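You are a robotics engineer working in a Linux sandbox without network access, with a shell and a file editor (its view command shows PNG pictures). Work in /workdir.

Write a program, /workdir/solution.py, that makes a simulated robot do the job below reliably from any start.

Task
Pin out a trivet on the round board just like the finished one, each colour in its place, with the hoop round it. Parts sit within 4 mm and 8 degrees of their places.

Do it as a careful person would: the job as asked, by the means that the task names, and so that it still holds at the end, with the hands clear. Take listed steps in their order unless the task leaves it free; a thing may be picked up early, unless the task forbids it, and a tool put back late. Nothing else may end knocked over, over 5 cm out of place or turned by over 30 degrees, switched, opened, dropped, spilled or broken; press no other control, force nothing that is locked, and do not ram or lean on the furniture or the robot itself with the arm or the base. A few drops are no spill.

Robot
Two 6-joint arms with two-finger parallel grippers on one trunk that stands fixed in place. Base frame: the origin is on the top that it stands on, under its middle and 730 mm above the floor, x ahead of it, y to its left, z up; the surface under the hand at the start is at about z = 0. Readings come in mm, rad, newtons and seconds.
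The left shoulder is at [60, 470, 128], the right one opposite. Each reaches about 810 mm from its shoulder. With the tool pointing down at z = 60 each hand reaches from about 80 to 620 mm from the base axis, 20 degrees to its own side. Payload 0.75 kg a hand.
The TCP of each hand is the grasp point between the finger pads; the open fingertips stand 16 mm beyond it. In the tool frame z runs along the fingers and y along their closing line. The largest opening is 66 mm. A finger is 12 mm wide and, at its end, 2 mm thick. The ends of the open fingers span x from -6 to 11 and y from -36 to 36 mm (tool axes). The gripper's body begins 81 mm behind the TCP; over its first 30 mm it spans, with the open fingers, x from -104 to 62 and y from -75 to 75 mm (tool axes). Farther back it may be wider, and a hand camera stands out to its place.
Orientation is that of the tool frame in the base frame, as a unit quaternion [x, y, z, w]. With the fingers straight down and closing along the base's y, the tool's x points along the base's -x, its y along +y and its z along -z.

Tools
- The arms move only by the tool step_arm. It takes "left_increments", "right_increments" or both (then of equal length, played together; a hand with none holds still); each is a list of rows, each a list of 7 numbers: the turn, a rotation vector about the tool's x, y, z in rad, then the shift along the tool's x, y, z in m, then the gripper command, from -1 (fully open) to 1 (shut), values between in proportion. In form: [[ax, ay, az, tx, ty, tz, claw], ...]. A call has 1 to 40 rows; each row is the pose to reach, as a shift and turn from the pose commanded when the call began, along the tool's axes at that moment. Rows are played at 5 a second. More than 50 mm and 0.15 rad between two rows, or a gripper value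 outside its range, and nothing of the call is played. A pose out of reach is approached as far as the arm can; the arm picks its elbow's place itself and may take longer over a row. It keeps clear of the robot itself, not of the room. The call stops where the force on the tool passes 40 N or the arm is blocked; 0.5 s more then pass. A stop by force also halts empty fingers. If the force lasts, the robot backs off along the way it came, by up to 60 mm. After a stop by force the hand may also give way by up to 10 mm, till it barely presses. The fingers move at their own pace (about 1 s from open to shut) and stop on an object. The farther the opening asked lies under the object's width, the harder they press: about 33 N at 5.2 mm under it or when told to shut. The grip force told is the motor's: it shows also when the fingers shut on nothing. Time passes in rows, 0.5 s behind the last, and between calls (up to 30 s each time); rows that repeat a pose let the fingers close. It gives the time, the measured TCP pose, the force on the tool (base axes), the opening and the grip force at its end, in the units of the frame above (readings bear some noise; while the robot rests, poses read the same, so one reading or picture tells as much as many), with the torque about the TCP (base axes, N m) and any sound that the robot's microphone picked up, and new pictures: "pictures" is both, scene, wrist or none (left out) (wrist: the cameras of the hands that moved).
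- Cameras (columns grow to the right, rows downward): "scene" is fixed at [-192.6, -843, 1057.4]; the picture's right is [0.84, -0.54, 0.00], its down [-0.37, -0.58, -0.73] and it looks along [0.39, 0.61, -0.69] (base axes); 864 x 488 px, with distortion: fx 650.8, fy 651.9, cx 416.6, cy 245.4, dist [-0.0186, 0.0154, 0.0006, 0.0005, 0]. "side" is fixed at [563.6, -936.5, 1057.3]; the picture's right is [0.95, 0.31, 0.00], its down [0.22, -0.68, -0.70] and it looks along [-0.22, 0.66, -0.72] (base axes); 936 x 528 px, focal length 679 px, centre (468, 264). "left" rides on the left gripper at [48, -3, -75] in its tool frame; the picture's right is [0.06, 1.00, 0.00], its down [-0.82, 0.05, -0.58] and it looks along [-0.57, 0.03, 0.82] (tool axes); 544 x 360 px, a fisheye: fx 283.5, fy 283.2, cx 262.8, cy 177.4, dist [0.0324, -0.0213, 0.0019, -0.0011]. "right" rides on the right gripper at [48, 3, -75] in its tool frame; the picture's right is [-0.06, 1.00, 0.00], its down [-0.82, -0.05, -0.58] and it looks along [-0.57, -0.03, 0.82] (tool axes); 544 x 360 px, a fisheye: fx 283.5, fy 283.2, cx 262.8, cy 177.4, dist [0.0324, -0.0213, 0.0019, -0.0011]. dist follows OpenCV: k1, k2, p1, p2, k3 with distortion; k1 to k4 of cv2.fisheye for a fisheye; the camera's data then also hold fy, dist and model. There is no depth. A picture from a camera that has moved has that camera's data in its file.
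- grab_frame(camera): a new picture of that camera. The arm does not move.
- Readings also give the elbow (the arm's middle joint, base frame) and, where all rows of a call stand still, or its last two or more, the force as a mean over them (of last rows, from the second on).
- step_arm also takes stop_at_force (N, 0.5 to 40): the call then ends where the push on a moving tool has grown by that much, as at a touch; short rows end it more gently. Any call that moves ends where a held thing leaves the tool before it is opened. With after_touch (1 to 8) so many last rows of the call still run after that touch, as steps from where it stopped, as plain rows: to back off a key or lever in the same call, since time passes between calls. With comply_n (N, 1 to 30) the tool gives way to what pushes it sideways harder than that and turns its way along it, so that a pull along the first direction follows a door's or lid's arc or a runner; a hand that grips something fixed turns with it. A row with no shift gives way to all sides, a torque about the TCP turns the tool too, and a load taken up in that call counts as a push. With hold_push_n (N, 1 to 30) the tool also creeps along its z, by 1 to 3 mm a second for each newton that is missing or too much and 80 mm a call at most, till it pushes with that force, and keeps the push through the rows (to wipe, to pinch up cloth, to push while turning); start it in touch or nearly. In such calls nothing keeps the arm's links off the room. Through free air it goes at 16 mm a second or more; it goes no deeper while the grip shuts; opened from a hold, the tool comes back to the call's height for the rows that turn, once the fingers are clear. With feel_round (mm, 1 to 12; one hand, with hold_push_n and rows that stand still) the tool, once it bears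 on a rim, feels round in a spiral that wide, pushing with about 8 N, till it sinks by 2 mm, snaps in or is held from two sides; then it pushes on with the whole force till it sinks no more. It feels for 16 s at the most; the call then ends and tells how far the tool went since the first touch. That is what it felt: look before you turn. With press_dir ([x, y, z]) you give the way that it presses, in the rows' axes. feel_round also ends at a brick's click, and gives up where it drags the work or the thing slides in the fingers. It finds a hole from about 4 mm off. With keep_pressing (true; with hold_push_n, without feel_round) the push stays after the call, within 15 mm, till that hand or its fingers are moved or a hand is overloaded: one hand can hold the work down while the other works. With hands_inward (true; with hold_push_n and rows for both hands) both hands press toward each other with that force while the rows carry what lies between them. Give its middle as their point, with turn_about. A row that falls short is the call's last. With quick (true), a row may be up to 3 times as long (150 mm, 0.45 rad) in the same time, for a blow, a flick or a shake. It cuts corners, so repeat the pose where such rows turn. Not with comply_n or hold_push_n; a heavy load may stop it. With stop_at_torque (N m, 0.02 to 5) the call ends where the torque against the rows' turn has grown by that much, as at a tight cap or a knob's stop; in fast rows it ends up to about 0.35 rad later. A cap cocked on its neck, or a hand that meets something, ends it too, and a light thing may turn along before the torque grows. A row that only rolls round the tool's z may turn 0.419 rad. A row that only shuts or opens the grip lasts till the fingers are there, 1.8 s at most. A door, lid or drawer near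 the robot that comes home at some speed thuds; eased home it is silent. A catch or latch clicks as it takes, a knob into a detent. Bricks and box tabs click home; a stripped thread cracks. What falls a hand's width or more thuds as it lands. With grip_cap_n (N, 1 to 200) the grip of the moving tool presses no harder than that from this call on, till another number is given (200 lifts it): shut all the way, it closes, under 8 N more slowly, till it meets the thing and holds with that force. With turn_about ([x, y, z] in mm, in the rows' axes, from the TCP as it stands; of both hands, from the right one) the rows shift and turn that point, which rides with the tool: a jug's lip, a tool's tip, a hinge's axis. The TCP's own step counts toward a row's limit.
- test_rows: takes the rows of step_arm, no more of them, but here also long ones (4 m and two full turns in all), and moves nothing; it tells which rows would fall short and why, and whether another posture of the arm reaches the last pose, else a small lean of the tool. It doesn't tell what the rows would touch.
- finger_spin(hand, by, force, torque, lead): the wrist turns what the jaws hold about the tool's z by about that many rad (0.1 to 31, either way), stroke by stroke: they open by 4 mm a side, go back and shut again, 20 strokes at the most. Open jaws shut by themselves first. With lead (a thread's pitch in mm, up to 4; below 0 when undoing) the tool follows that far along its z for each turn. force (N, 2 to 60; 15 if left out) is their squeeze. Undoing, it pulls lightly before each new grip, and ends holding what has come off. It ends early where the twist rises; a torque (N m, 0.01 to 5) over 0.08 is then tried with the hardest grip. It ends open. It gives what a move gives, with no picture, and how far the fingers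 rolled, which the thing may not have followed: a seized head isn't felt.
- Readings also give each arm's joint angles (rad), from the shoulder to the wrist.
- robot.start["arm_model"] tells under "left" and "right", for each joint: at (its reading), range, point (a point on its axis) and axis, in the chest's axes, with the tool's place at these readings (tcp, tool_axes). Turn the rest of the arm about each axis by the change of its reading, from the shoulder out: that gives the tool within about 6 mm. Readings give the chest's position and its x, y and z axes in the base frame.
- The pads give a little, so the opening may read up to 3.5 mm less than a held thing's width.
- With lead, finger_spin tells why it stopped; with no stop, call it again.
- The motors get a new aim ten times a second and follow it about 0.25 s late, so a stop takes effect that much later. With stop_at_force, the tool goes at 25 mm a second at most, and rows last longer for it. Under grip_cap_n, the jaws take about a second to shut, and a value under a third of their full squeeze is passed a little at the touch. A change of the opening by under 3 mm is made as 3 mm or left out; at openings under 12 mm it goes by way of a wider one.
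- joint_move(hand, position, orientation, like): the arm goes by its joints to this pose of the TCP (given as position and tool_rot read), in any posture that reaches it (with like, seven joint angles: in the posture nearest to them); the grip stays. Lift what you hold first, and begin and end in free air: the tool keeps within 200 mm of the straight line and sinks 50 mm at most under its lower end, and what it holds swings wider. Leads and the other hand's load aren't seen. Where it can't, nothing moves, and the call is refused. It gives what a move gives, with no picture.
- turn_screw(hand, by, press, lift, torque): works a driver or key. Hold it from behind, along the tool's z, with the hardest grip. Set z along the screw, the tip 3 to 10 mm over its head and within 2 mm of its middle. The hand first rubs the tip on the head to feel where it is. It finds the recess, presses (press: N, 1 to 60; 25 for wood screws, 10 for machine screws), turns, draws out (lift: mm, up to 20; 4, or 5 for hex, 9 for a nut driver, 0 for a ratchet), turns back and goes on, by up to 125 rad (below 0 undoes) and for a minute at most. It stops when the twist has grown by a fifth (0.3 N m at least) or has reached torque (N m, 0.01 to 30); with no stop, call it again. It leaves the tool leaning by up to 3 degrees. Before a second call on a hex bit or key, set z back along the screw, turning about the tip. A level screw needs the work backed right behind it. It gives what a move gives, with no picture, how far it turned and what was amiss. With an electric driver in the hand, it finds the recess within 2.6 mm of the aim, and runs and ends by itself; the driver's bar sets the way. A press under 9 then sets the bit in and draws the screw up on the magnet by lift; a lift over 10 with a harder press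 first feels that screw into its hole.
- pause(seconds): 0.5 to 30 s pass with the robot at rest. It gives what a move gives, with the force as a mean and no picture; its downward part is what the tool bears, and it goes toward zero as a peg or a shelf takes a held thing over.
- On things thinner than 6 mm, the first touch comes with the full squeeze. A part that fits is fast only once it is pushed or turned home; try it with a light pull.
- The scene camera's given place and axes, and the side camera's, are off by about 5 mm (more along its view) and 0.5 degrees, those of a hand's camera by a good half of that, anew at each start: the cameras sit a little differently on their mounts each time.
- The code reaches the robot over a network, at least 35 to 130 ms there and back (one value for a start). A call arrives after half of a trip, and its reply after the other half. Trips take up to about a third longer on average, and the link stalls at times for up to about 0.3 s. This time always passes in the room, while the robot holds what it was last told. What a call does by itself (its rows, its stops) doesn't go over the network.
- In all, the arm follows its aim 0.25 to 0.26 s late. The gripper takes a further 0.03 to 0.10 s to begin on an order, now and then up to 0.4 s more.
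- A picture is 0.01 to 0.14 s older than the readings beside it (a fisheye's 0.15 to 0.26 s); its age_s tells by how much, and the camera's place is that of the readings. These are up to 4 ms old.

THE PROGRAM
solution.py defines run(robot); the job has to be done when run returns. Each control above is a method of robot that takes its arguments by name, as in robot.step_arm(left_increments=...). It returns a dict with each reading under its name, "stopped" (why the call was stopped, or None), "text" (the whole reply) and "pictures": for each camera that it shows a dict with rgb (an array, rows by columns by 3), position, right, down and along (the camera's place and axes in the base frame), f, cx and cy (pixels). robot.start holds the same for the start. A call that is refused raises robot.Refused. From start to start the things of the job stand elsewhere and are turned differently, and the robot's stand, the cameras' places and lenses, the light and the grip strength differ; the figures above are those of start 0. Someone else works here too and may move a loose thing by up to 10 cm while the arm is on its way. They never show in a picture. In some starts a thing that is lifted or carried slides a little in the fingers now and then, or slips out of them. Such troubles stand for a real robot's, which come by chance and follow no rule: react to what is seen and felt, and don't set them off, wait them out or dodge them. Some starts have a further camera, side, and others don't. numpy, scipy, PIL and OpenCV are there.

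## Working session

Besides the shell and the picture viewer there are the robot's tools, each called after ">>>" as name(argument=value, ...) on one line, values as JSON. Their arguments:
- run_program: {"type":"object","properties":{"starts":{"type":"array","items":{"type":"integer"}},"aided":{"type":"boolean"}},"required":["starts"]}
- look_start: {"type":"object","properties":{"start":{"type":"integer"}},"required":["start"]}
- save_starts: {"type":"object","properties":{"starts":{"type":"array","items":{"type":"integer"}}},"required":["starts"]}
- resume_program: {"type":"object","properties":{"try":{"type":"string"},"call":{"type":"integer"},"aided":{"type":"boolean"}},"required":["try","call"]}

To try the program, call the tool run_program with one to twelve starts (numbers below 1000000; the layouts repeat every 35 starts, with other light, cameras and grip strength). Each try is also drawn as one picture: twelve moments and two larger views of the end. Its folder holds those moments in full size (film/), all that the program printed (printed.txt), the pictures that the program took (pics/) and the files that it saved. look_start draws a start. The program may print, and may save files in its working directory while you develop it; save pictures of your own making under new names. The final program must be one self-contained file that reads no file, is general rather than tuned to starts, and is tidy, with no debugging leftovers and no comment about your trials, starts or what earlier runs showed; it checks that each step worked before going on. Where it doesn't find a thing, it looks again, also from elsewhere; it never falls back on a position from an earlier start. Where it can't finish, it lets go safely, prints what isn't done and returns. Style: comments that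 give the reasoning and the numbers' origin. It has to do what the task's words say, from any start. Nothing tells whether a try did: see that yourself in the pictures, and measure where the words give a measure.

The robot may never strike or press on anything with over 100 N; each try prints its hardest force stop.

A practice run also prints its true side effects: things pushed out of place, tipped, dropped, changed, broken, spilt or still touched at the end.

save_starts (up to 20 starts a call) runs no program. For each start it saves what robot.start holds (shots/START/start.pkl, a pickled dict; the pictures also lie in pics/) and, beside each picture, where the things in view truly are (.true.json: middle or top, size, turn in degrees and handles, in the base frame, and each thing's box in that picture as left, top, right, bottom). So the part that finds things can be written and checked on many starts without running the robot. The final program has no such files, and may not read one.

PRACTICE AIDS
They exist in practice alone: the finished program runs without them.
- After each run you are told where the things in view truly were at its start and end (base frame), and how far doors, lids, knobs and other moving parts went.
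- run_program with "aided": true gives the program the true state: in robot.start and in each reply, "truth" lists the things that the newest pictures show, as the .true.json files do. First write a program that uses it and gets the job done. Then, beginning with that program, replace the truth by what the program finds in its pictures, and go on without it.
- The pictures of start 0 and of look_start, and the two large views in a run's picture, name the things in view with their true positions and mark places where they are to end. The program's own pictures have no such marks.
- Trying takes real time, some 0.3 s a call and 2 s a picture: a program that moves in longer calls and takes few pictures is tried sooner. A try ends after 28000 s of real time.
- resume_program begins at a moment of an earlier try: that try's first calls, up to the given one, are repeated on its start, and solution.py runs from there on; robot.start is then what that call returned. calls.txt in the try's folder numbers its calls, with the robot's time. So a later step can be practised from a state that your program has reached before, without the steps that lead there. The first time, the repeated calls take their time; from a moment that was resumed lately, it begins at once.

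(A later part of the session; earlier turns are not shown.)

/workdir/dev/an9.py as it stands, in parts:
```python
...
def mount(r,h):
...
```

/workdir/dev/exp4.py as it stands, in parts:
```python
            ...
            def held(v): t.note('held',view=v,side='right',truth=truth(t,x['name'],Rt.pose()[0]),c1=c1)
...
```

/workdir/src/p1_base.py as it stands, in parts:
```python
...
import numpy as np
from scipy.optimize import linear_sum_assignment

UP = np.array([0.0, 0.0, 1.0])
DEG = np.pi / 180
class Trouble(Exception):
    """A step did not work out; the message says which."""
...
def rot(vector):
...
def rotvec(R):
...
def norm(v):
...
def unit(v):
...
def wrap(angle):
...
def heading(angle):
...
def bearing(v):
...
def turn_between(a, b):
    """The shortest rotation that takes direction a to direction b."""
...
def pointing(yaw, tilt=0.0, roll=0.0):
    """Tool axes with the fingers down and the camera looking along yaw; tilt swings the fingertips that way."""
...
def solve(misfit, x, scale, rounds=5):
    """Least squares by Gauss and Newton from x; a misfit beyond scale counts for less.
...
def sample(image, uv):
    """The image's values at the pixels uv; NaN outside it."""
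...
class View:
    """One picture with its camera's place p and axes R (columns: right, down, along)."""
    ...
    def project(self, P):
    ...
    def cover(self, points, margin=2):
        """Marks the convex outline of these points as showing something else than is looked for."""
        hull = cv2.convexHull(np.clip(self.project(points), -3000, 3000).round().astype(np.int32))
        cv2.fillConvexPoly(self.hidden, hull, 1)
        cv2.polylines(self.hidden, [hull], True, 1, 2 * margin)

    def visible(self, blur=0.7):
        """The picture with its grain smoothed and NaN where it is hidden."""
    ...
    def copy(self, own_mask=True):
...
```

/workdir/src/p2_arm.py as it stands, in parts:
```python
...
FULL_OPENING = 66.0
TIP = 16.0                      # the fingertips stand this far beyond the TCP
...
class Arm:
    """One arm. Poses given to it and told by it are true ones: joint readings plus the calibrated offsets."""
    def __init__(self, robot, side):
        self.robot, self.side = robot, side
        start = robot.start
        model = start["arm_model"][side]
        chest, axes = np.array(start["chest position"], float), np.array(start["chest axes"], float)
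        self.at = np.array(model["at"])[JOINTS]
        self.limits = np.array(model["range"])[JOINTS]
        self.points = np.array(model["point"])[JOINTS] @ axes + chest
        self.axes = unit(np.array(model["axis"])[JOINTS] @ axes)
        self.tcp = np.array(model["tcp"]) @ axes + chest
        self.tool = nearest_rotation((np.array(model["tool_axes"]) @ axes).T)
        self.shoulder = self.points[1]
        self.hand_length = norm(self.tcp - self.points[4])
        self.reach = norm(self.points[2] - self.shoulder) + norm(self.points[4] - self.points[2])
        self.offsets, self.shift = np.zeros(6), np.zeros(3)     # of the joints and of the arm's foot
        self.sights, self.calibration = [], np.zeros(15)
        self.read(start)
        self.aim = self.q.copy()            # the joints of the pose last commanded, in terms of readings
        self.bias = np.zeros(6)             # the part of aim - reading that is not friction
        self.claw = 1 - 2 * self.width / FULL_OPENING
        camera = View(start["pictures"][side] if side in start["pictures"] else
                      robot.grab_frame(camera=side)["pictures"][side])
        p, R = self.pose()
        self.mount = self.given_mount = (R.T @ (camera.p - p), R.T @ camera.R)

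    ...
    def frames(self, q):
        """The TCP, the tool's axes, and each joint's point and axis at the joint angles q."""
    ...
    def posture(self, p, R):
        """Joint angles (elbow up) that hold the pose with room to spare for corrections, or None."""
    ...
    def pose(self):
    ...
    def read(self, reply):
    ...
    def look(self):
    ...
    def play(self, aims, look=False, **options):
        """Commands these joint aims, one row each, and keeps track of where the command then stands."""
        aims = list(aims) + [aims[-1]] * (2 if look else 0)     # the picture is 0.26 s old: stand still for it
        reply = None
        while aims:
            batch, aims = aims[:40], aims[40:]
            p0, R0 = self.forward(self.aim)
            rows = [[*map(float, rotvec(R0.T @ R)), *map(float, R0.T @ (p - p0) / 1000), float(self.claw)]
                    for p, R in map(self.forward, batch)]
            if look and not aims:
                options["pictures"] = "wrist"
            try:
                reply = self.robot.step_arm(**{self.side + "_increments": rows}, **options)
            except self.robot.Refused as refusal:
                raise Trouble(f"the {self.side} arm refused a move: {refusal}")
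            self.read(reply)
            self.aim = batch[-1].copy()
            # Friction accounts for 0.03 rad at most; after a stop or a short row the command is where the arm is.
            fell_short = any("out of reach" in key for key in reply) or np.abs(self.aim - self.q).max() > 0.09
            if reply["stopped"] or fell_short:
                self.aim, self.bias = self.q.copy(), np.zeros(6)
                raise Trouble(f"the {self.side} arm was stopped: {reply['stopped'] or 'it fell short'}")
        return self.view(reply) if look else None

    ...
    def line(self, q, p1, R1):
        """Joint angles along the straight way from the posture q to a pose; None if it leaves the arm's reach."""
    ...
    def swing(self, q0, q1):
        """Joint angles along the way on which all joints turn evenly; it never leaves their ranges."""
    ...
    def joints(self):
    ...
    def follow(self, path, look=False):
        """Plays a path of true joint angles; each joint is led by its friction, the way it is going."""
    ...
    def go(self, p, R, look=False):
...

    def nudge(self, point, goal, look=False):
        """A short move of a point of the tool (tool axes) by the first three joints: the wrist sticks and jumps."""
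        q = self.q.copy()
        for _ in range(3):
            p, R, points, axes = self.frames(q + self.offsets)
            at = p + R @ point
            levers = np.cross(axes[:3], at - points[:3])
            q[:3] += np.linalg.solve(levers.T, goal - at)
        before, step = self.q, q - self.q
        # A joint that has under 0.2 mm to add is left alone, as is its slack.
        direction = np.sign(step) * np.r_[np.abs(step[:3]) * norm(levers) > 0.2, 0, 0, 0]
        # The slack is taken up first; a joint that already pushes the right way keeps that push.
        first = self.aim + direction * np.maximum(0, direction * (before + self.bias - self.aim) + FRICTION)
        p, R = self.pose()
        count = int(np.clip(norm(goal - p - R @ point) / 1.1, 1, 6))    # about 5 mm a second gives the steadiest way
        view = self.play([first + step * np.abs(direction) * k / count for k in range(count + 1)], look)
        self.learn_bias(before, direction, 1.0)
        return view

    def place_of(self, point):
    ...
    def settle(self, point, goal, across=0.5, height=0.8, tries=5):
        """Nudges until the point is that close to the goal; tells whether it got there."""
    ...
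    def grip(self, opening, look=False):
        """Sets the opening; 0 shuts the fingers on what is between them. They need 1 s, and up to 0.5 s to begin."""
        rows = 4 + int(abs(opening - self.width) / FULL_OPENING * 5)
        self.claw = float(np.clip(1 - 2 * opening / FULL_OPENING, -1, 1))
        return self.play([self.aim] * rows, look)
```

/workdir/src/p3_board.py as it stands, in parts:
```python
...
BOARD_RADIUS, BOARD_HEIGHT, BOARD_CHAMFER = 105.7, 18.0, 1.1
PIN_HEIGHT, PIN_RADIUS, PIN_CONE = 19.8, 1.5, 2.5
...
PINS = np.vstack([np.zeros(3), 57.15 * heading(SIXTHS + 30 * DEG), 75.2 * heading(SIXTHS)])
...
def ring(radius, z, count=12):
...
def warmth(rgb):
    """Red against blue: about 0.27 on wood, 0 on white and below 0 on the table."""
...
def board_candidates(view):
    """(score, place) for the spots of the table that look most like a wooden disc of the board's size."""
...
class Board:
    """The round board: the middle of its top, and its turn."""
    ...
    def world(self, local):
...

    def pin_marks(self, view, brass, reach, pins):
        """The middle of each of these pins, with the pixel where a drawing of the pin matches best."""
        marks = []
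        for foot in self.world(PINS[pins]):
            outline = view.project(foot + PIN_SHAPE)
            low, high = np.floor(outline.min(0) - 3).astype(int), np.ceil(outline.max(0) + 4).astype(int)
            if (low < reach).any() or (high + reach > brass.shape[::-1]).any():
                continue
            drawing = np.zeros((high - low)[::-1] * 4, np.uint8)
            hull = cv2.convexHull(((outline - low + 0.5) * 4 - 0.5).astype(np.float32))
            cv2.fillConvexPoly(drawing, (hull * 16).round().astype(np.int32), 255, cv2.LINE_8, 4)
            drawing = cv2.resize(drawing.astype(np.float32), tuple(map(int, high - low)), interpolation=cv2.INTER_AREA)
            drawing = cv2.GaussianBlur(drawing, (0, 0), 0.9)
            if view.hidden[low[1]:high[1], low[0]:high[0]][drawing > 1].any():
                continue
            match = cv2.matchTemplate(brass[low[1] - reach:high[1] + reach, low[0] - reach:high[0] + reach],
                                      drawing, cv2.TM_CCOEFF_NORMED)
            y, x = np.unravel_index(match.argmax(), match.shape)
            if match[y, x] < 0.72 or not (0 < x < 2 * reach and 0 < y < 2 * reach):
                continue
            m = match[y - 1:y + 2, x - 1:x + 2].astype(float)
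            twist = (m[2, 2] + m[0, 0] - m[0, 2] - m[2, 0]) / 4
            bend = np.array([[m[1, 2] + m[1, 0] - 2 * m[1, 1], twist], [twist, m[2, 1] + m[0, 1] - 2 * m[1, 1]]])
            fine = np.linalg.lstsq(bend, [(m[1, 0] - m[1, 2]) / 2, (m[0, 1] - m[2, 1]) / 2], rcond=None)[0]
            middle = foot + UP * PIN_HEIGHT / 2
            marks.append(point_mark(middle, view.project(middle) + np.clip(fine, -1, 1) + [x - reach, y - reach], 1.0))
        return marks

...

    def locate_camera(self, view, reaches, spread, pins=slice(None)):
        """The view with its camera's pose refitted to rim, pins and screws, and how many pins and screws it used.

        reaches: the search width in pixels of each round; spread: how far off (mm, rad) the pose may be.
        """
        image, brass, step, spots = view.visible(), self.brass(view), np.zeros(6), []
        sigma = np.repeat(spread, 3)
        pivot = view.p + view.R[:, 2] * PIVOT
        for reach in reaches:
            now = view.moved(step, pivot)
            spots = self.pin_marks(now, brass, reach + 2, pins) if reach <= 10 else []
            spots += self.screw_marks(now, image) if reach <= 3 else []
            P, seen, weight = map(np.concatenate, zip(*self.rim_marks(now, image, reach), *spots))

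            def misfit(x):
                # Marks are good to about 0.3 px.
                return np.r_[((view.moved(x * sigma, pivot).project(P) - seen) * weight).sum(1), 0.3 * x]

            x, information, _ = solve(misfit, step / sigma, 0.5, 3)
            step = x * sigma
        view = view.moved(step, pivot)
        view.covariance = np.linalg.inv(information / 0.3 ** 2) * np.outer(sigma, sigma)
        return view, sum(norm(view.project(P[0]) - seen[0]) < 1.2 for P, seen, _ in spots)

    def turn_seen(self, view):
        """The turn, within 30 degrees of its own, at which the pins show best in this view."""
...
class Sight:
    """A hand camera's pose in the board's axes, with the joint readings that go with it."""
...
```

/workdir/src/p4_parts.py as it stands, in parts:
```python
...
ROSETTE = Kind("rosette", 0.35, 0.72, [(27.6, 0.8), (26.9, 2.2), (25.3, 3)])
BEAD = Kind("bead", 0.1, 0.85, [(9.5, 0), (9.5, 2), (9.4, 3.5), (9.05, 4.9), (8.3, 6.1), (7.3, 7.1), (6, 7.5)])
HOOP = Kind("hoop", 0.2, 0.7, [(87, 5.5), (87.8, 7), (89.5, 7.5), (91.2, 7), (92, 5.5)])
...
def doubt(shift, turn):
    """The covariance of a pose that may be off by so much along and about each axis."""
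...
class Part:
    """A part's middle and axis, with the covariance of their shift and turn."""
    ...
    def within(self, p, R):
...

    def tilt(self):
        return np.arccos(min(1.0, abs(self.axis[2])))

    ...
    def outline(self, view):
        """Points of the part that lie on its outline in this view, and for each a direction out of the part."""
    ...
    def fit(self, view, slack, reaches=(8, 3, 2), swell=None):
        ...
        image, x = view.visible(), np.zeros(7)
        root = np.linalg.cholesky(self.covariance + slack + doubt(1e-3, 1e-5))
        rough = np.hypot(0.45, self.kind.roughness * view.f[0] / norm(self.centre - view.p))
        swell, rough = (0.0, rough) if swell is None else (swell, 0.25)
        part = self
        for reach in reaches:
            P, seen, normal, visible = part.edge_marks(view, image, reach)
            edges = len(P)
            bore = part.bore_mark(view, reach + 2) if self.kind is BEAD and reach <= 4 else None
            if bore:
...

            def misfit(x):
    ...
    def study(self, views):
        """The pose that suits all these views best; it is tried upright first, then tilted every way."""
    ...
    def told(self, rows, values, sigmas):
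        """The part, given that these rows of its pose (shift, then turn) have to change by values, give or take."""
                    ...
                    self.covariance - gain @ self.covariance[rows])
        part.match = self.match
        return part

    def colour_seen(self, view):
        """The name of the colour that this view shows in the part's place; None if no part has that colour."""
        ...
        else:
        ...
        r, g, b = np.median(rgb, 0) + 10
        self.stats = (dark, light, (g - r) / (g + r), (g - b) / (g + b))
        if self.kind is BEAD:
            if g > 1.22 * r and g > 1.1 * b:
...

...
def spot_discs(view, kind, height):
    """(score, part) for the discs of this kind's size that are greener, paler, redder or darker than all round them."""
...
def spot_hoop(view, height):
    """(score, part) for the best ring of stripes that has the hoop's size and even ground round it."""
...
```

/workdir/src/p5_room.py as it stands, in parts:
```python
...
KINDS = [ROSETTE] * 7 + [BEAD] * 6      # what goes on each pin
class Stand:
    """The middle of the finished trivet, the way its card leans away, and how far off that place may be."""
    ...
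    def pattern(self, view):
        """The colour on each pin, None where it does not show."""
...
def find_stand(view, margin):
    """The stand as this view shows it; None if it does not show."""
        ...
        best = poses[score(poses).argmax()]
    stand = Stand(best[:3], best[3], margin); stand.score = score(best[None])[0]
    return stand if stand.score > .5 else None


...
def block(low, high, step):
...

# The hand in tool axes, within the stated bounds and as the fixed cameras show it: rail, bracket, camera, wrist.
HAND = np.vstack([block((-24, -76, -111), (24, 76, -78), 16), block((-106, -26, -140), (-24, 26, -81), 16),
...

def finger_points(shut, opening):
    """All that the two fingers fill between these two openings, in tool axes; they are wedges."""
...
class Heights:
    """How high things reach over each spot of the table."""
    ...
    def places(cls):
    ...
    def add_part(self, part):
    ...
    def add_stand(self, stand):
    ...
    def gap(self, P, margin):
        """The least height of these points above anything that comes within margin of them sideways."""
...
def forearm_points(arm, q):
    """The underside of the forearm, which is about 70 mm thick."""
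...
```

```bash
cd /workdir; mkdir -p bak; cp -r src bak/src_c3
python - <<'E'
import re
def sub(f,a,b):
    s=open(f).read(); assert s.count(a)==1,(f,a,s.count(a)); open(f,'w').write(s.replace(a,b))
sub('src/p1_base.py','from scipy.optimize import linear_sum_assignment\n','')
sub('src/p1_base.py','''        hull = cv2.convexHull(np.clip(self.project(points), -3000, 3000).round().astype(np.int32))
        cv2.fillConvexPoly(self.hidden, hull, 1)
        cv2.polylines(self.hidden, [hull], True, 1, 2 * margin)
''','''        points = points[(points - self.p) @ self.R[:, 2] > 0]
        if len(points):
            hull = cv2.convexHull(np.clip(self.project(points), -3000, 3000).round().astype(np.int32))
            cv2.fillConvexPoly(self.hidden, hull, 1)
            cv2.polylines(self.hidden, [hull], True, 1, 2 * margin)
''')
sub('src/p2_arm.py','''        self.claw = 1 - 2 * self.width / FULL_OPENING
''','''        self.opening = FULL_OPENING         # asked of the fingers in every row; 0 shuts them on what is between them
        self.load, self.parked = None, False    # the load is a Part in tool axes
''')
sub('src/p2_arm.py','float(self.claw)]','claw]')
sub('src/p2_arm.py','''        reply = None
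        while aims:''','''        reply, claw = None, float(1 - 2 * self.opening / FULL_OPENING)
        while aims:''')
sub('src/p2_arm.py','''        """Sets the opening; 0 shuts the fingers on what is between them. They need 1 s, and up to 0.5 s to begin."""
        rows = 4 + int(abs(opening - self.width) / FULL_OPENING * 5)
        self.claw = float(np.clip(1 - 2 * opening / FULL_OPENING, -1, 1))
        return self.play([self.aim] * rows, look)
''','''        """Moves the fingers alone. They need 1 s for their whole way, and up to 0.5 s to begin."""
        self.opening = min(opening, FULL_OPENING)
        return self.play([self.aim] * (4 + int(abs(self.opening - self.width) / FULL_OPENING * 5)), look)
''')
sub('src/p2_arm.py','''    def nudge(self, point, goal, look=False):
        """A short move of a point of the tool (tool axes) by the first three joints: the wrist sticks and jumps."""
        q = self.q.copy()
        for _ in range(3):
            p, R, points, axes = self.frames(q + self.offsets)
            at = p + R @ point
            levers = np.cross(axes[:3], at - points[:3])
            q[:3] += np.linalg.solve(levers.T, goal - at)
        before, step = self.q, q - self.q
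        # A joint that has under 0.2 mm to add is left alone, as is its slack.
        direction = np.sign(step) * np.r_[np.abs(step[:3]) * norm(levers) > 0.2, 0, 0, 0]
''','''    def levers(self, q, point):
        """Where a point of the tool (tool axes) is, and how each of the first three joints moves it."""
        p, R, points, axes = self.frames(q)
        return p + R @ point, np.cross(axes[:3], p + R @ point - points[:3])

    def shifted(self, q, point, way):
        """The posture q with a point of the tool moved this way by the first three joints alone."""
        goal = self.levers(q, point)[0] + way
        for _ in range(3):
            at, levers = self.levers(q, point)
            q = q + np.r_[np.linalg.solve(levers.T, goal - at), 0, 0, 0]
        return q

    def nudge(self, point, goal, look=False):
        """A short move of a point of the tool by the first three joints: those of the wrist stick and jump."""
        at, levers = self.levers(self.joints(), point)
        before, step = self.q, self.shifted(self.joints(), point, goal - at) - self.joints()
        # A joint that has under 0.2 mm to add is left alone, as is its slack.
        direction = np.sign(step) * np.r_[np.abs(step[:3]) * norm(levers) > 0.2, 0, 0, 0]
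''')
sub('src/p2_arm.py','''        p, R = self.pose()
        count = int(np.clip(norm(goal - p - R @ point) / 1.1, 1, 6))    # about''','''        count = int(np.clip(norm(goal - at) / 1.1, 1, 6))    # about''')
sub('src/p3_board.py','def pin_marks(self, view, brass, reach, pins):\n        """The middle of each of these pins,','def pin_marks(self, view, brass, reach):\n        """The middle of each pin in view,')
sub('src/p3_board.py','self.world(PINS[pins])','self.world(PINS)')
sub('src/p3_board.py',', spread, pins=slice(None)):',', spread):')
sub('src/p3_board.py','reach + 2, pins)','reach + 2)')
sub('src/p4_parts.py','''        self.stats = (dark, light, (g - r) / (g + r), (g - b) / (g + b))
''','')
sub('src/p4_parts.py','''    def tilt(self):''','''    def alike(self, other):
        return self.kind is other.kind and self.colour == other.colour

    def bulk(self):
        return self.points(self.kind.surface[::3])

    def tilt(self):''')
sub('src/p4_parts.py','        part.match = self.match\n        return part\n\n    def colour_seen','        part.match, part.swell = self.match, self.swell\n        return part\n\n    def colour_seen')
s=open('src/p4_parts.py').read().rstrip('\n')+'\n\n\n'; open('src/p4_parts.py','w').write(s)
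sub('src/p5_room.py','''    stand = Stand(best[:3], best[3], margin); stand.score = score(best[None])[0]
    return stand if stand.score > .5 else None
''','''    return Stand(best[:3], best[3], margin) if score(best[None])[0] > 1.3 else None
''')
s=open('src/p5_room.py').read()
a=s.index('# The hand in tool axes'); b=s.index('def finger_points')
s=s[:a]+'''# The open hand in tool axes, within the stated bounds and as the fixed cameras show it: rail, bracket, camera,
# wrist, knuckles and fingertips.
HAND = np.vstack([block((-24, -76, -111), (24, 76, -78), 16), block((-106, -26, -140), (-24, 26, -81), 16),
                  block((24, -16, -111), (64, 16, -68), 16), block((-35, -35, -235), (35, 35, -111), 24),
                  block((-22, -69, -78), (22, 69, -34), 20)])
TIPS = block((-2, -35, TIP), (8, 35, TIP), 12)


'''+s[b:]
s=s.rstrip('\n')+'\n\n\n'
open('src/p5_room.py','w').write(s)
for f in ('src/p1_base.py','src/p2_arm.py','src/p3_board.py'):
    s=open(f).read().rstrip('\n')+'\n\n\n'; open(f,'w').write(s)
E
cat > src/p6_bench.py <<'E'
# ---------------------------------------------------------------- getting about and looking

# (radius, top) of the robot's mast and of an arm's foot as the fixed cameras show them, with 10 mm to spare.
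MAST, FOOT = [(60, 60), (50, 125), (35, 600)], [(113, 25), (75, 200)]
CRUISE = 58.0       # fingertips and load travel this high: 20 mm over the pins, and what slips out falls little
MARGINS = [-6, 0, 4, 8, 16, 28]     # grades of clearance; the first stands for none
SIGHT = unit([-0.36, 0, 0.93])      # from the hand camera past the fingertips, in tool axes
LOW_WOOD = 11.0                     # the height of the boards that the parts come on
# Views of the board that tell the joints' errors apart, the farthest first: yaw, tilt, roll (degrees), distance.
CALIBRATION_VIEWS = [(0, 0, 0, 210), (0, 30, -10, 170), (50, 10, 0, 140), (50, 30, 10, 110),
                     (15, -10, 0, 110), (0, 10, -10, 85), (-30, 25, 0, 100), (-30, -5, 10, 150)]


def level(v):
    return v * np.array([1.0, 1.0, 0.0])


class Bench:
    """The arms and all that they have seen of the table."""

    def __init__(self, robot):
        self.robot = robot
        self.arms = [Arm(robot, side) for side in ("left", "right")]
        self.posts = [(np.zeros(3), *post) for post in MAST] + [(level(arm.shoulder), *post) for arm in self.arms for post in FOOT]
        self.board = None
        self.loose, self.seated, self.ruled_out = [], [], []
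        self.wood = np.full(Heights.SHAPE, np.nan)      # 1 where wood showed last, 0 where the table did
        self.map_room(None)

    def map_room(self, stand):
        self.stand, self.tall = stand, Heights()
        x, y = np.moveaxis(Heights.places(), -1, 0)
        self.tall.top[(x > 740) | (np.abs(y) > 590)] = 600      # the walls and the next table's things
        for post in self.posts:
            self.tall.post(*post)
        if stand:
            self.tall.add_stand(stand)

    def obstacles(self, target=None):
        """The heights of everything known but the target."""
        heights = Heights(np.maximum(self.tall.top, np.where(self.wood > 0, LOW_WOOD, -1).astype(np.float32)))
        others = self.seated + self.loose
        if target:
            others = [part for part in others if part.kind is not target.kind or norm(part.centre - target.centre) > 9]
            if target.kind is BEAD:     # a cream bead may itself have passed for wood
                heights.top[norm(Heights.places() - target.centre[:2]) < BEAD.radius + 4] = -1
        heights.post(self.board.centre, BOARD_RADIUS, BOARD_HEIGHT)
        for pin in self.board.world(PINS):
            heights.post(pin, PIN_RADIUS + 0.5, BOARD_HEIGHT + PIN_HEIGHT)
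        for part in others:
            heights.add_part(part)
        return heights

    # Getting about.

    @staticmethod
    def shape(load):
        return np.vstack([HAND, TIPS] + ([load.bulk()] if load else []))

    def room(self, arm, q):
        """The grade of clearance between the tall things and the forearm, hand and load in this posture."""
        p, R = arm.forward(q)
        P = np.vstack([p + self.shape(arm.load) @ R.T, forearm_points(arm, q)])
        P[:, 2] = np.maximum(P[:, 2], 5)
        return next((margin for margin in MARGINS[:0:-1] if self.tall.gap(P, margin) > 3), MARGINS[0])

    def rise(self, p, R, load):
        return CRUISE - p[2] - (self.shape(load) @ R[2]).min()

    def climb(self, arm, q):
        """The way up from this posture to cruising height; at full stretch it leans toward the shoulder."""
        p, R = arm.forward(q)
        rise = self.rise(p, R, arm.load)
        if rise < 2:
            return [q]
        for lean in (0, 0.5):
            path = arm.line(q, p + rise * (UP + lean * unit(level(arm.shoulder - p))), R)
            if path:
                return [q] + path
        raise Trouble(f"the {arm.side} arm cannot rise from there")

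    @staticmethod
    def home(arm):
        """Beside the work, where the arm hides nothing from the fixed cameras and is out of the other's way."""
        return arm.posture(level(arm.shoulder) + [200, 0, 220], pointing(0))

    def detours(self, arm, start, end):
        """Lists of postures to pass through: none at first, then ever higher and nearer to the shoulder."""
        def aside(q, back, rise):
            p, R = arm.forward(q)
            return arm.posture(p + back * unit(level(arm.shoulder - p)) + rise * UP, R)

        yield []
        for back, rise in ((0, 25), (50, 30), (110, 30), (50, 110), (110, 110), (110, 230)):
            a, middle, b = (aside(q, back, rise) for q in (start, (start + end) / 2, end))
            yield from ([middle], [a], [b], [a, b], [a, middle, b])
        for back, rise in ((60, 40), (120, 120)):
            yield [aside(start, back, rise), self.home(arm), aside(end, back, rise)]

    def passable(self, arm, path):
        """Whether a path stays high and keeps the best clearance; toward its ends it need be no better than they."""
        ends = [(arm.forward(q)[0], self.room(arm, q)) for q in (path[0], path[-1])]
        for q in path:
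            p, R = arm.forward(q)
            wanted = min(room + 0.12 * norm(p - at) for at, room in ends)
            if self.rise(p, R, arm.load) > 9 or self.room(arm, q) < max(m for m in MARGINS[:-1] if m <= wanted):
                return False
        return True

    def route(self, arm, goal):
        """Up, across and down to the posture goal; None if there is no clear way."""
        up, down = self.climb(arm, arm.joints()), self.climb(arm, goal)[::-1]
        for vias in self.detours(arm, up[-1], down[0]):
            if all(via is not None for via in vias):
                stops = [up[-1], *vias, down[0]]
                across = [q for a, b in zip(stops, stops[1:]) for q in arm.swing(a, b)]
                if self.passable(arm, up[-1:] + across):
                    return up[1:] + across + down[1:]
        return None

    def park(self, arm):
        if not arm.parked:
            arm.follow(self.route(arm, self.home(arm)))
            arm.parked = True

    def travel(self, arm, goal):
        """Goes to the posture goal, with the other arm out of the way, and returns the view from there."""
        for other in self.arms:
            if other is not arm:
                self.park(other)
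        path = self.route(arm, goal)
        arm.parked = arm.parked and path is None
        return arm.follow(path, look=True)

    # Looking.

    def viewpoint(self, arm, spot, R, distance):
        """The posture that shows the spot from so far off, if it is clear and nothing tall is in the line of sight."""
        q = arm.posture(spot - R @ (SIGHT * distance + arm.mount[0]), R)
        if q is None or self.rise(*arm.forward(q), None) > 10 or self.room(arm, q) < 16:
            return None
        return q if self.tall.gap(spot - np.outer(np.arange(40, distance, 8), R @ SIGHT), 4) > 0 else None

    def views_of(self, spot, distance, turn=0.0):
        """Looks at the spot from the handiest side, then from others that differ from all before by 28 degrees."""
        def effort(option):
            arm, yaw, tilt = option
            return ((yaw - turn) / 70) ** 2 + (tilt / 22) ** 2 + 0.6 * arm.parked + ((norm(spot - arm.shoulder) - 350) / 250) ** 2

        options, sights = list(itertools.product(self.arms, range(-120, 121, 30), (-25, -10, 5, 20, 35))), []
        while options:
            options.sort(key=effort, reverse=True)
            arm, yaw, tilt = options.pop()
            R = pointing(bearing(spot - arm.shoulder) + yaw * DEG, tilt * DEG)
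            if all(sight @ R @ SIGHT < np.cos(28 * DEG) for sight in sights):
                q = self.viewpoint(arm, spot, R, distance)
                if q is not None and self.route(arm, q):
                    sights.append(R @ SIGHT)
                    arm.opening = FULL_OPENING
                    yield self.travel(arm, q)

    def by_board(self, view, parts=()):
        """The view with its camera placed by the board's rim, pins and screws, where these parts leave them open."""
        masked = view.copy()
        for part in [*self.seated, *self.loose, *parts]:
            if part.kind is not HOOP:
                masked.cover(part.bulk(), 3)
        # The calibrated arm is good to about 1 mm and 0.25 degrees here.
        placed = self.board.locate_camera(masked, (5, 3), (1, 0.25 * DEG))[0]
        placed.hidden = view.hidden
        return placed

    def notice(self, view):
        """Brings the loose parts and the map of wood up to date with this view, and returns the parts that it shows."""
        view = view.copy()
        view.cover(self.stand.outline(), 5)
        for centre, radius, top in self.posts:
            for z in np.arange(0, top, 40):
                view.cover(centre + np.vstack([ring(radius - 5, z), ring(radius - 5, min(z + 40, top))]))
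        # Parts lie on the table or on boards and pedestals up to 22 mm high.
        guesses = [part for score, part in spot_discs(view, BEAD, 12) if score > 0.12]
        guesses += [part for score, part in spot_discs(view, ROSETTE, 18) if score > 0.15]
        guesses += [part for score, part in spot_hoop(view, HOOP.half)]
        found = []
        for part in guesses:
            if part.colour_seen(view) and not any(part.near(other, view) for other in self.seated + self.ruled_out):
                part = part.study([view])
                part.colour = part.colour_seen(view)
                if part.colour and part.match > 0.58 and part.seen > 0.5 and not any(part.near(other, view) for other in found):
                    found.append(part)
        self.loose = [old for old in self.loose if not any(old.near(new, view) for new in found)] + found
        for part in found + self.seated:
            view.cover(part.bulk(), 4)
        view.cover(self.board.centre + np.vstack([ring(BOARD_RADIUS, z, 36) for z in (0, -BOARD_HEIGHT)]), 3)
        cells = np.dstack([Heights.places(), np.full(Heights.SHAPE, LOW_WOOD - 2)])
        warm = warmth(sample(view.visible(), view.project(cells)))
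        shown = np.isfinite(warm) & (unit(cells - view.p)[..., 2] < -0.65)
        self.wood[shown] = warm[shown] > 0.07
        return found

    def survey(self, spot, turn=0.0):
        for view in itertools.islice(self.views_of(level(spot), 330, turn), 1):
            self.notice(view)

    def inspect(self, hint):
        """The exact pose of a part that was last seen here, from two sides; None if it is not there."""
        self.loose = [part for part in self.loose if part is not hint]
        views, part = [], hint
        for view in itertools.islice(self.views_of(hint.centre, 300 if hint.kind is HOOP else 175), 3):
            if self.on_board(hint):
                view = self.by_board(view, [hint])
            same = [other for other in self.notice(view) if other.alike(hint) and norm(other.centre - hint.centre) < 45]
            if same:
                part = min(same, key=lambda other: norm(other.centre - part.centre))
                self.loose.remove(part)
            views.append(view)
            if len(views) > 1:
                best = max((part.study(pair) for pair in itertools.combinations(views, 2)), key=lambda fit: fit.match)
                if best.match > 0.55 and hint.colour in [best.colour_seen(view) for view in views]:
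                    return self.at_rest(best)
        self.ruled_out.append(part)
        return None

    def on_board(self, part):
        return norm(level(part.centre - self.board.centre)) < BOARD_RADIUS

    def at_rest(self, part):
        """A part that stands about upright at about the height of a known surface is taken to stand on it."""
        floors = [BOARD_HEIGHT, BOARD_HEIGHT + 2 * ROSETTE.half] if self.on_board(part) else [0, 10, 22]
        drop = min((floor + part.kind.half - part.centre[2] for floor in floors), key=abs)
        if abs(drop) > 3.5 or part.tilt() > {BEAD: 14, ROSETTE: 6, HOOP: 2}[part.kind] * DEG:
            return part
        upright = rotvec(turn_between(part.axis, UP * np.sign(part.axis[2])))
        return part.told([2, 3, 4], [drop, *upright[:2]], [0.4, 0.003, 0.003])

    # Taking stock.

    def overviews(self):
        """The fixed cameras' pictures, then the hand cameras' from above the stand's top."""
        for camera in ("scene", "side"):
            if camera in self.robot.start["pictures"]:
                yield View(self.robot.grab_frame(camera=camera)["pictures"][camera])
        for tilt, arm, azimuth in itertools.product((15, 30), self.arms, (65, 40)):
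            azimuth *= -np.sign(arm.shoulder[1]) * DEG
            yield self.travel(arm, arm.posture(level(arm.shoulder) + 330 * heading(azimuth) + 300 * UP, pointing(azimuth, tilt * DEG)))

    def find_board_and_stand(self):
        best = 0
        for view in self.overviews():
            if not self.stand:
                self.map_room(find_stand(view, 30))
            score, place = board_candidates(view)[0]
            if score > best:
                best, self.board = score, Board(place)
            # The whole disc scores near 1, the square stock board near 0.5.
            if self.stand and best > 0.7:
                return
        if not self.stand or best < 0.55:
            raise Trouble("the finished trivet or the round board was not found")

    def calibrate(self, arm):
        """The motors' readings are off by degrees, so the arm learns its true pose from pictures of the empty board."""
        outward = -np.sign(arm.shoulder[1])
        for yaw, tilt, roll, distance in CALIBRATION_VIEWS:
            R = pointing(bearing(self.board.centre - arm.shoulder) - outward * yaw * DEG, tilt * DEG, roll * DEG)
            q = arm.posture(self.board.centre - R @ SIGHT * distance, R)
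            # Without a first sight the hand may be some centimetres off, and stays well away.
            if q is None or self.room(arm, q) < 16 or (distance < 140 and not arm.sights) or not self.route(arm, q):
                continue
            view, board = self.travel(arm, q), Board(self.board.centre, self.board.yaw)
            if not arm.sights:
                board.centre = min((place for _, place in board_candidates(view)), key=lambda place: norm(place - board.centre))
            view, _ = board.locate_camera(view, (25, 15), (15, 3 * DEG))
            board.yaw += board.turn_seen(view)
            view, spots = board.locate_camera(view, (10, 5, 3, 3), (15, 5 * DEG))
            if spots >= 6:
                arm.sights.append(Sight(view, board))
                calibrate(self.arms, self.board)
        if len(arm.sights) < 3:
            raise Trouble(f"the {arm.side} hand's camera did not make out the board's pins")

    def read_sample(self):
        """The colour on each pin of the finished trivet, once two views from its front agree on it."""
        readings = []
        arms = sorted(self.arms, key=lambda arm: arm.parked)
        for distance, arm, (yaw, tilt) in itertools.product((300, 360), arms, ((0, 30), (20, 25), (-20, 25), (0, 15))):
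            R = pointing(self.stand.yaw + yaw * DEG, tilt * DEG)
            q = self.viewpoint(arm, self.stand.middle + 40 * self.stand.R[:, 2], R, distance - 40)
            if q is None or not self.route(arm, q):
                continue
            view = self.travel(arm, q)
            stand = find_stand(view, 8)
            if stand:
                self.map_room(stand)
                reading = stand.pattern(view)
                if None not in reading and reading in readings:
                    return reading
                readings.append(reading)
        raise Trouble("the finished trivet's colours could not be read")


E
cat > src/p7_job.py <<'E'
# ---------------------------------------------------------------- the job

class Grip:
    """How a kind of part is held.

    depths: tool z of its middle, the firmest first; the others keep the fingertips off what it lies on.
    opening: to come down round it, 5 mm or more a side. widths: what the gripper reads on it.
    tilts: least, best and greatest lean of the hand (degrees) at which the camera sees it well enough to place it.
    release: how high over its seat it is let go, so that the fingertips stay over the rosettes.
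    """

    def __init__(self, depths, opening, widths, tilts, release):
        self.depths, self.opening, self.widths, self.tilts, self.release = depths, opening, widths, tilts, release


GRIPS = {ROSETTE: Grip((11.5, 13, 14.3), 66, (51, 58), (-6, 8, 31), 10.5),
         BEAD: Grip((11, 13, 14.5), 30, (12, 22), (-26, -3, 26), 8),
         HOOP: Grip((14, 16, 18), 22, (1, 9), (-16, 0, 26), 3)}
PAD = 3.0           # tool x of the middle of the fingertips
HOOP_WALL = 89.5    # the radius of the middle of the hoop's wall
HOVER = 22.0        # the last look at a part is taken from this far over it
MAX_LEAN = 46 * DEG
# A part finds its pin from 2 mm off; after a miss it is tried that much ahead, behind and to the sides.
RETRIES = [(0, 0), (0, 0), (1.8, 0), (-1.8, 0), (0, 1.8), (0, -1.8)]


def lean_for(load):
    """The hand's tilt and roll at which its load stands upright."""
    x, y, z = load.axis * np.sign(load.axis[2] + 1e-9)
    return np.arctan2(x, z), np.clip(-np.arctan2(y, z), -0.15, 0.15)


def cheapest(options, extra):
    """Of options (cost, ...), the one for which cost + extra(...)[0] is least: (that sum, the rest of what extra gave)."""
    best = None
    for cost, *option in sorted(options, key=lambda option: option[0]):
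        if best and cost >= best[0]:
            break
        more = extra(*option)
        if more and (not best or cost + more[0] < best[0]):
            best = (cost + more[0], *more[1:])
    return best


class Job(Bench):
    def __init__(self, robot):
        super().__init__(robot)
        self.seats, self.failed_grasps = [], []

    # Planning.

    def work_posture(self, arm, p, R, load, fingers, heights):
        """(cost, posture) for gripping or letting go in this pose; None if it is out of reach or in the way of things."""
        turn = wrap(bearing(np.cross(R[:, 1], UP)) - bearing(p - arm.shoulder))
        P = p + fingers @ R.T
        cost = next((cost for margin, cost in ((6, 0), (4, 1), (2, 4)) if heights.gap(P, margin) > 1), None)
        q = None if cost is None else arm.posture(p, R)
        if q is None or arm.posture(p + max(self.rise(p, R, load), HOVER) * UP, R) is None:
            return None
        tight = {28: 0, 16: 0.2, 8: 1, 4: 4}.get(self.room(arm, q))
        return None if tight is None else (cost + tight + (turn / (110 * DEG)) ** 2, q)

    def plan_release(self, arm, load, centre, heights, tilts):
        """(cost, posture) that holds the load with its middle at centre, as upright as these tilts (degrees) allow."""
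        tilt, roll = lean_for(load)
        tilt = np.clip(tilt, tilts[0] * DEG, tilts[-1] * DEG)
        width = 2 * load.kind.radius if load.kind is not HOOP else 5
        fingers = finger_points(width, width + 10)

        def extra(yaw):
            R = pointing(bearing(centre - arm.shoulder) + yaw * DEG, tilt, roll)
            return self.work_posture(arm, centre - R @ load.centre, R, load, fingers, heights)

        return cheapest([(abs(yaw) / 1000, yaw) for yaw in range(-160, 161, 10)], extra)

    def plan_seating(self, arm, load, seat, heights):
        grip = GRIPS[seat.kind]
        if not grip.tilts[0] - 5 <= lean_for(load)[0] / DEG <= grip.tilts[2] + 5:
            return None
        return self.plan_release(arm, load, seat.centre + grip.release * UP, heights, (-90, 90))

    def plan_grasp(self, part, seat):
        """The arm, its posture and the load's pose in the hand; if it can be, so that the part can go straight to its seat."""
        grip, heights, seating = GRIPS[part.kind], self.obstacles(part), {}
        low, best, high = grip.tilts
        fingers = finger_points(2 * part.kind.radius if part.kind is not HOOP else 5, grip.opening)
        # The fingers close across the part's axis. Failing that, a bead can be taken any way to get it into the open.
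        axes = [(0, part.axis), (0, -part.axis)] + [(8, UP)] * (part.kind is BEAD and part.tilt() > 20 * DEG)
        options = []
        for (cost, axis), yaw, tilt in itertools.product(axes, range(0, 360, 12), range(-90, 91, 6)):
            if axis[2] < -0.7:
                continue
            R = turn_between(UP, axis) @ pointing(bearing(axis) + yaw * DEG, tilt * DEG)
            lean = np.arccos(np.clip(-R[2, 2], -1, 1))
            if abs(R[2, 1]) < 0.2 and lean < MAX_LEAN:
                cost += min(((tilt - best) / 14) ** 2, 4 + abs(tilt - best) / 20) + (lean / (35 * DEG)) ** 2
                cost += 5 * sum(norm(rotvec(R.T @ other)) < 25 * DEG for other in self.failed_grasps)
                for arm, (k, depth), side in itertools.product(self.arms, enumerate(grip.depths),
                                                               (-HOOP_WALL, HOOP_WALL) if part.kind is HOOP else (0,)):
                    options.append((cost + k + 0.2 * arm.parked, arm, R, np.array([PAD, side, depth])))

        def extra(arm, R, centre):
            load = Part(part.kind, part.colour, centre, R.T @ part.axis)
            grasp = self.work_posture(arm, part.centre - R @ centre, R, load, fingers, heights)
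            if not grasp:
                return None
            tilt = round(lean_for(load)[0] / DEG)
            key = (arm, tilt, centre[1])
            if key not in seating:
                seating[key] = low <= tilt <= high and abs(load.axis[1]) < 0.1 and self.plan_seating(arm, load, seat, heights)
            # Setting it down on the way to take it anew costs as much as a tight squeeze and a poor view together.
            return grasp[0] + (seating[key][0] if seating[key] else 9), arm, grasp[1], load, bool(seating[key])

        plan = cheapest(options, extra)
        if not plan:
            raise Trouble(f"no hand can get at the {part}")
        return plan[1:]

    # Handling.

    def pick(self, part, arm, q, load):
        grip, pad = GRIPS[part.kind], load.centre * [1, 0, 1]
        R = arm.forward(q)[1]
        self.failed_grasps.append(R)
        arm.opening = grip.opening
        view = self.travel(arm, arm.shifted(q, pad, HOVER * UP))
        # Away from the board the arm is off by a few mm, differently in each posture, but little in height.
        seen = part.fit(view, doubt([3, 3, 0.5], [0.01, 0.01, 0]), (16, 7, 3, 2))
        if seen.match < 0.45:
            raise Trouble(f"the {part} is no longer where it was")
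        goal = seen.centre + R @ (pad - load.centre)
        arm.settle(pad, goal + HOVER * UP, 1.5, 5, 2)
        arm.nudge(pad, goal + 2 * UP)
        arm.settle(pad, goal, 0.9, 0.7, 4)
        if norm(arm.place_of(pad) - goal) > 3:
            raise Trouble(f"the fingers did not get down round the {part}")
        load = seen.within(*arm.pose())
        view = arm.grip(0, look=True)
        # The closing fingers centre the part between them and set its axis across them.
        load.centre[1] = np.sign(load.centre[1]) * HOOP_WALL if part.kind is HOOP else 0
        load.axis = unit(load.axis * [1, abs(load.axis[1]) > 0.25, 1])
        load.covariance = doubt([1.5, 1, 0.9], [0.03, 0.07, 0.03])
        arm.load, load.swell = load, None
        self.check_load(arm, view, doubt([2, 0, 0] if part.kind is HOOP else 0, 0))
        arm.nudge(pad, goal + 14 * UP)
        self.failed_grasps.pop()

    def check_load(self, arm, view, slack=None):
        """Refits the load's pose in the hand; it may have slid, turned about the fingers' closing line, or gone."""
        load, widths = arm.load, GRIPS[arm.load.kind].widths
        if not widths[0] < arm.width < widths[1]:
            raise Trouble(f"the {load} is not in the fingers")
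        view = view.copy(False)
        view.p, view.R = arm.mount
        if slack is None:
            slack = doubt([4, 1, 3], [0.04, 0.08, 0.02]) if load.kind is HOOP else doubt([2.5, 0.3, 2.5], [0.01, 0.1, 0.01])
        best = None
        for turn in (0, 18, -18, 36, -36, 54, -54, 75, -75):
            start = Part(load.kind, load.colour, load.centre, rot([0, turn * DEG, 0]) @ load.axis, load.covariance)
            fit = start.fit(view, slack, (14, 6, 3, 2), load.swell)
            if best is None or fit.match > best.match + 0.03:
                best = fit
            if best.match > max(0.5, 0.8 * load.match):
                break
        if best.match < 0.35:
            raise Trouble(f"the {load} does not show in the fingers")
        # Distance is judged poorly by size: where nothing has moved across the picture, the first fit holds.
        moved = norm(np.cross(best.centre - load.centre, unit(load.centre - view.p)))
        if load.swell is None or load.kind is HOOP or moved > 0.5 or abs(best.axis @ load.axis) < np.cos(3 * DEG):
            arm.load = best

    def board_shift(self, arm, view, point):
        """How far from its place in the model this view shows a point over the board."""
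        placed = self.by_board(view, [arm.load.placed(*view.tool)])
        return view.p + view.R @ placed.R.T @ (point - placed.p) - point

    @staticmethod
    def underside(load):
        """The middle of the load's lower face, in tool axes."""
        return load.centre + load.axis * np.sign(load.axis[2]) * load.kind.half

    def lower(self, arm, goal):
        """Brings the load's underside to the goal. A nudge would tip the hand, too much so for the wide hoop."""
        point = self.underside(arm.load)
        if arm.load.kind is HOOP:
            p, R = arm.pose()
            arm.go(p + goal - arm.place_of(point), R)
        else:
            arm.nudge(point, goal)

    def insert(self, arm, seat):
        """Threads the load onto its pin, or lays it round the rest; tells whether it is there, ready to be let go."""
        grip, foot = GRIPS[seat.kind], seat.centre - seat.kind.half * UP
        tip = foot + PIN_HEIGHT * UP
        for ahead, aside in RETRIES:
            plan = self.plan_seating(arm, arm.load, seat, self.obstacles())
            if not plan:
                return False
            p, R = arm.forward(plan[1])
            forward, way = unit(np.cross(R[:, 1], UP)), (PIN_HEIGHT + 14 - grip.release) * UP
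            # A bead waits a little beyond its pin, so that the camera sees the pin itself.
            hover = (arm.posture(p + way, R) if seat.kind is HOOP else
                     arm.shifted(plan[1], self.underside(arm.load), way + 12 * forward * (seat.kind is BEAD)))
            before = lean_for(arm.load)
            view = self.travel(arm, plan[1] if hover is None else hover)
            self.check_load(arm, view)
            if norm(np.subtract(lean_for(arm.load), before)) > (2 if seat.kind is HOOP else 5) * DEG:
                continue
            shift = self.board_shift(arm, view, tip)
            offset = ahead * forward + aside * np.cross(UP, forward)
            self.lower(arm, tip + shift + offset + 5 * UP)
            arm.settle(self.underside(arm.load), tip + shift + offset + 3.5 * UP, 0.6, 1.5)
            view = arm.look()
            self.check_load(arm, view)
            shift = (shift + self.board_shift(arm, view, tip)) / 2 + offset
            arm.settle(self.underside(arm.load), tip + shift + 3 * UP, 0.6, 1.5)
            self.lower(arm, tip + shift - 4 * UP)
            goal = foot + shift + grip.release * UP
            self.lower(arm, goal)
            arm.settle(self.underside(arm.load), goal, 2, 1.5, 2)
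            self.check_load(arm, arm.look())
            # What has missed its pin holds the soft arm up, is pushed aside, or tips in the fingers.
            tipped = arm.load.placed(*arm.pose()).tilt() > (4 if seat.kind is HOOP else 13) * DEG
            if norm(arm.place_of(self.underside(arm.load)) - goal) < 4.5 and not tipped:
                return True
            self.lower(arm, tip + shift + 12 * UP)
        return False

    def set_down(self, arm, seat):
        """Lowers the load onto a bare spot of the table that both this arm and the one nearest to its seat reach well."""
        load, heights = arm.load, self.obstacles()
        bare = ((heights.top < 0) & (self.wood == 0)).astype(np.uint8)
        space = cv2.distanceTransform(bare, cv2.DIST_L2, 5) * Heights.CELL
        spots = block((20, -460, 0), (580, 460, 0), 20)
        spots = spots[space[heights.cells(spots)] > load.kind.radius + 16]
        helper = min(self.arms, key=lambda other: norm(other.shoulder - seat.centre)) if load.kind is not HOOP else arm
        cost = sum(np.maximum(np.abs(norm(level(spots - other.shoulder)) - 380) - 110, 0) for other in (arm, helper))
        cost += 0.2 * norm(spots - seat.centre) + 2 * np.maximum(170 - norm(spots), 0) - np.minimum(space[heights.cells(spots)], 45)
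        # The fingertips stay over the table, which turns a tipped part upright as it is lowered.
        height = max(load.kind.half + 1.5, TIP - load.centre[2] + 3.5)
        for spot in spots[np.argsort(cost)][:60]:
            plan = self.plan_release(arm, load, spot + height * UP, heights, (-32, 44))
            if plan:
                self.check_load(arm, self.travel(arm, arm.shifted(plan[1], load.centre, HOVER * UP)))
                arm.nudge(arm.load.centre, spot + (height + 2) * UP)
                arm.settle(arm.load.centre, spot + height * UP, 3, 1, 3)
                return
        raise Trouble(f"there is no room to set the {load} down")

    def let_go(self, arm):
        """Opens a little, rises clear, and notes where the part has to be looked for."""
        part, point = arm.load.placed(*arm.pose()), arm.load.centre * [1, 0, 1]
        part.centre[2] = max(part.centre[2] - 5, part.kind.half)
        arm.load = None
        self.loose.append(part)
        arm.grip(max(arm.width + 9, 15))
        arm.nudge(point, arm.place_of(point) + 24 * UP)
        return part

    # Checking.

    @staticmethod
    def sits(part, seat):
        """Well within the 4 mm and 8 degrees that are asked; only a pin lets a part lie that close to its seat."""
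        tilt = {BEAD: 14, ROSETTE: 5, HOOP: 2}[part.kind] * DEG     # a bead's small face shows its tilt only roughly
        return norm(part.centre - seat.centre) < 3.2 and part.tilt() < tilt

    def shows(self, view, seat):
        """Whether this view, placed by the board, shows the right part lying in the seat."""
        part = seat.fit(view, doubt([1, 1, 1.5], 0.07), (5, 3, 2))
        return part.match > 0.55 and part.seen > 0.6 and self.sits(part, seat) and part.colour_seen(view) == seat.colour

    def review(self):
        """Looks over the whole board; what no view shows in its seat is dealt with again."""
        doubtful = list(self.seated)
        for view in itertools.islice(self.views_of(self.board.centre, 250), 3):
            view = self.by_board(view)
            doubtful = [seat for seat in doubtful if not self.shows(view, seat)]
            if not doubtful:
                break
        for seat in doubtful:
            self.seated.remove(seat)
            self.loose.append(Part(seat.kind, seat.colour, seat.centre))

    # The whole job.

    def search(self, near):
        """Spots to look at: this one, then all the table outward from it, and all that again from other sides."""
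        for turn, offset in ((0, 0), (60, 60), (-60, -60)):
            self.ruled_out = []
            spots = block((20, -400, 0), (530, 380, 0), 200) + [offset, offset, 0]
            yield from ((spot, turn) for spot in [near, *sorted(spots, key=lambda spot: norm(spot - near))])

    def locate(self, seat):
        """A loose part of the kind and colour for this seat."""
        spots = None
        for _ in range(90):
            hints = [part for part in self.loose if part.alike(seat)]
            if hints:
                hint = min(hints, key=lambda part: norm(part.centre - seat.centre))
                part = self.inspect(hint)
                if part:
                    return part
                # It has rolled off or been moved, most likely not far.
                self.survey(hint.centre)
                spots = spots or self.search(hint.centre)
            else:
                spots = spots or self.search(seat.centre)
                spot = next(spots, None)
                if spot is None:
                    break
                self.survey(*spot)
        return None

    def recover(self, seat):
        """Empties the hands: what is still held is set down, and what has gone is looked for under the hand."""
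        for arm in self.arms:
            if arm.load and arm.width > GRIPS[arm.load.kind].widths[0] and self.rise(*arm.pose(), arm.load) < 20:
                try:
                    self.set_down(arm, seat)
                except Trouble as trouble:
                    print(f"While setting it down, {trouble}.")
            if arm.load:
                arm.opening = GRIPS[arm.load.kind].opening
                part = self.let_go(arm)
                part.centre[2] = min(part.centre[2], part.kind.half + (BOARD_HEIGHT + 5) * self.on_board(part))

    def fill(self, seat):
        """Finds the part for this seat and puts it there, as often as it takes."""
        self.failed_grasps = []
        for _ in range(10):
            part = None
            try:
                part = self.locate(seat)
                if part is None:
                    print(f"No {seat} was found.")
                    return
                if self.sits(part, seat):
                    self.seated.append(seat)
                    return
                self.loose.append(part)
                arm, q, load, direct = self.plan_grasp(part, seat)
                self.pick(part, arm, q, load)
                self.loose.remove(part)
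                inserted = direct and self.insert(arm, seat)
                if not inserted:
                    self.set_down(arm, seat)
                part = self.let_go(arm)
                for view in itertools.islice(self.views_of(seat.centre, 250 if seat.kind is HOOP else 175), inserted):
                    if self.shows(self.by_board(view), seat):
                        self.loose.remove(part)
                        self.seated.append(seat)
                        return
            except Trouble as trouble:
                print(f"Trying again for the {seat}: {trouble}.")
                self.recover(seat)

    def work(self):
        for arm in self.arms:
            self.park(arm)
        self.find_board_and_stand()
        for arm in self.arms:
            self.calibrate(arm)
        colours = self.read_sample()
        self.seats = [Part(kind, colour, pin + kind.half * UP) for kind, colour, pin in zip(KINDS, colours, self.board.world(PINS))]
        self.seats.append(Part(HOOP, "striped", self.board.centre + HOOP.half * UP))
        for row, y in enumerate((-400, -220, -40, 150, 340)):
            for x in (70, 270, 470)[::1 if row % 2 else -1]:
                self.survey(np.array([x, y, 0.0]))
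        # The low rosettes go first and the hoop last, so that nothing stands in the fingers' way.
        for _ in range(3):
            for seat in self.seats:
                if seat not in self.seated:
                    self.fill(seat)
            self.review()
            if len(self.seated) == len(self.seats):
                break


def run(robot):
    job = Job(robot)
    try:
        job.work()
    except Trouble as trouble:
        print(f"Stopping: {trouble}.")
    for arm in job.arms:
        try:
            if arm.load:
                job.let_go(arm)
            job.park(arm)
        except Trouble as trouble:
            print(f"While clearing away, {trouble}.")
    missing = [str(seat) for seat in job.seats if seat not in job.seated]
    if not job.seats:
        print("Not done: no part has been placed.")
    else:
        print("Not done: " + ", ".join(missing) + "." if missing else "The trivet is pinned out, with the hoop round it.")
E
python - <<'E'
f='/workdir/src/p4_parts.py'; s=open(f).read()
s=s.replace('''    def bulk(self):''','''    def near(self, other, view):
        """Whether the two could be one and the same part; along the view's line of sight that is hard to tell."""
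        way, sight = other.centre - self.centre, unit(self.centre - view.p)
        return self.kind is other.kind and norm(np.cross(way, sight)) < 0.5 * self.kind.radius + 4 and norm(way) < 40

    def bulk(self):''')
open(f,'w').write(s)
E
python - <<'E'
exec(open('/workdir/dev/lib.py').read())
print('ok',HAND.shape)
E
```

```text
ok (639, 3)
```

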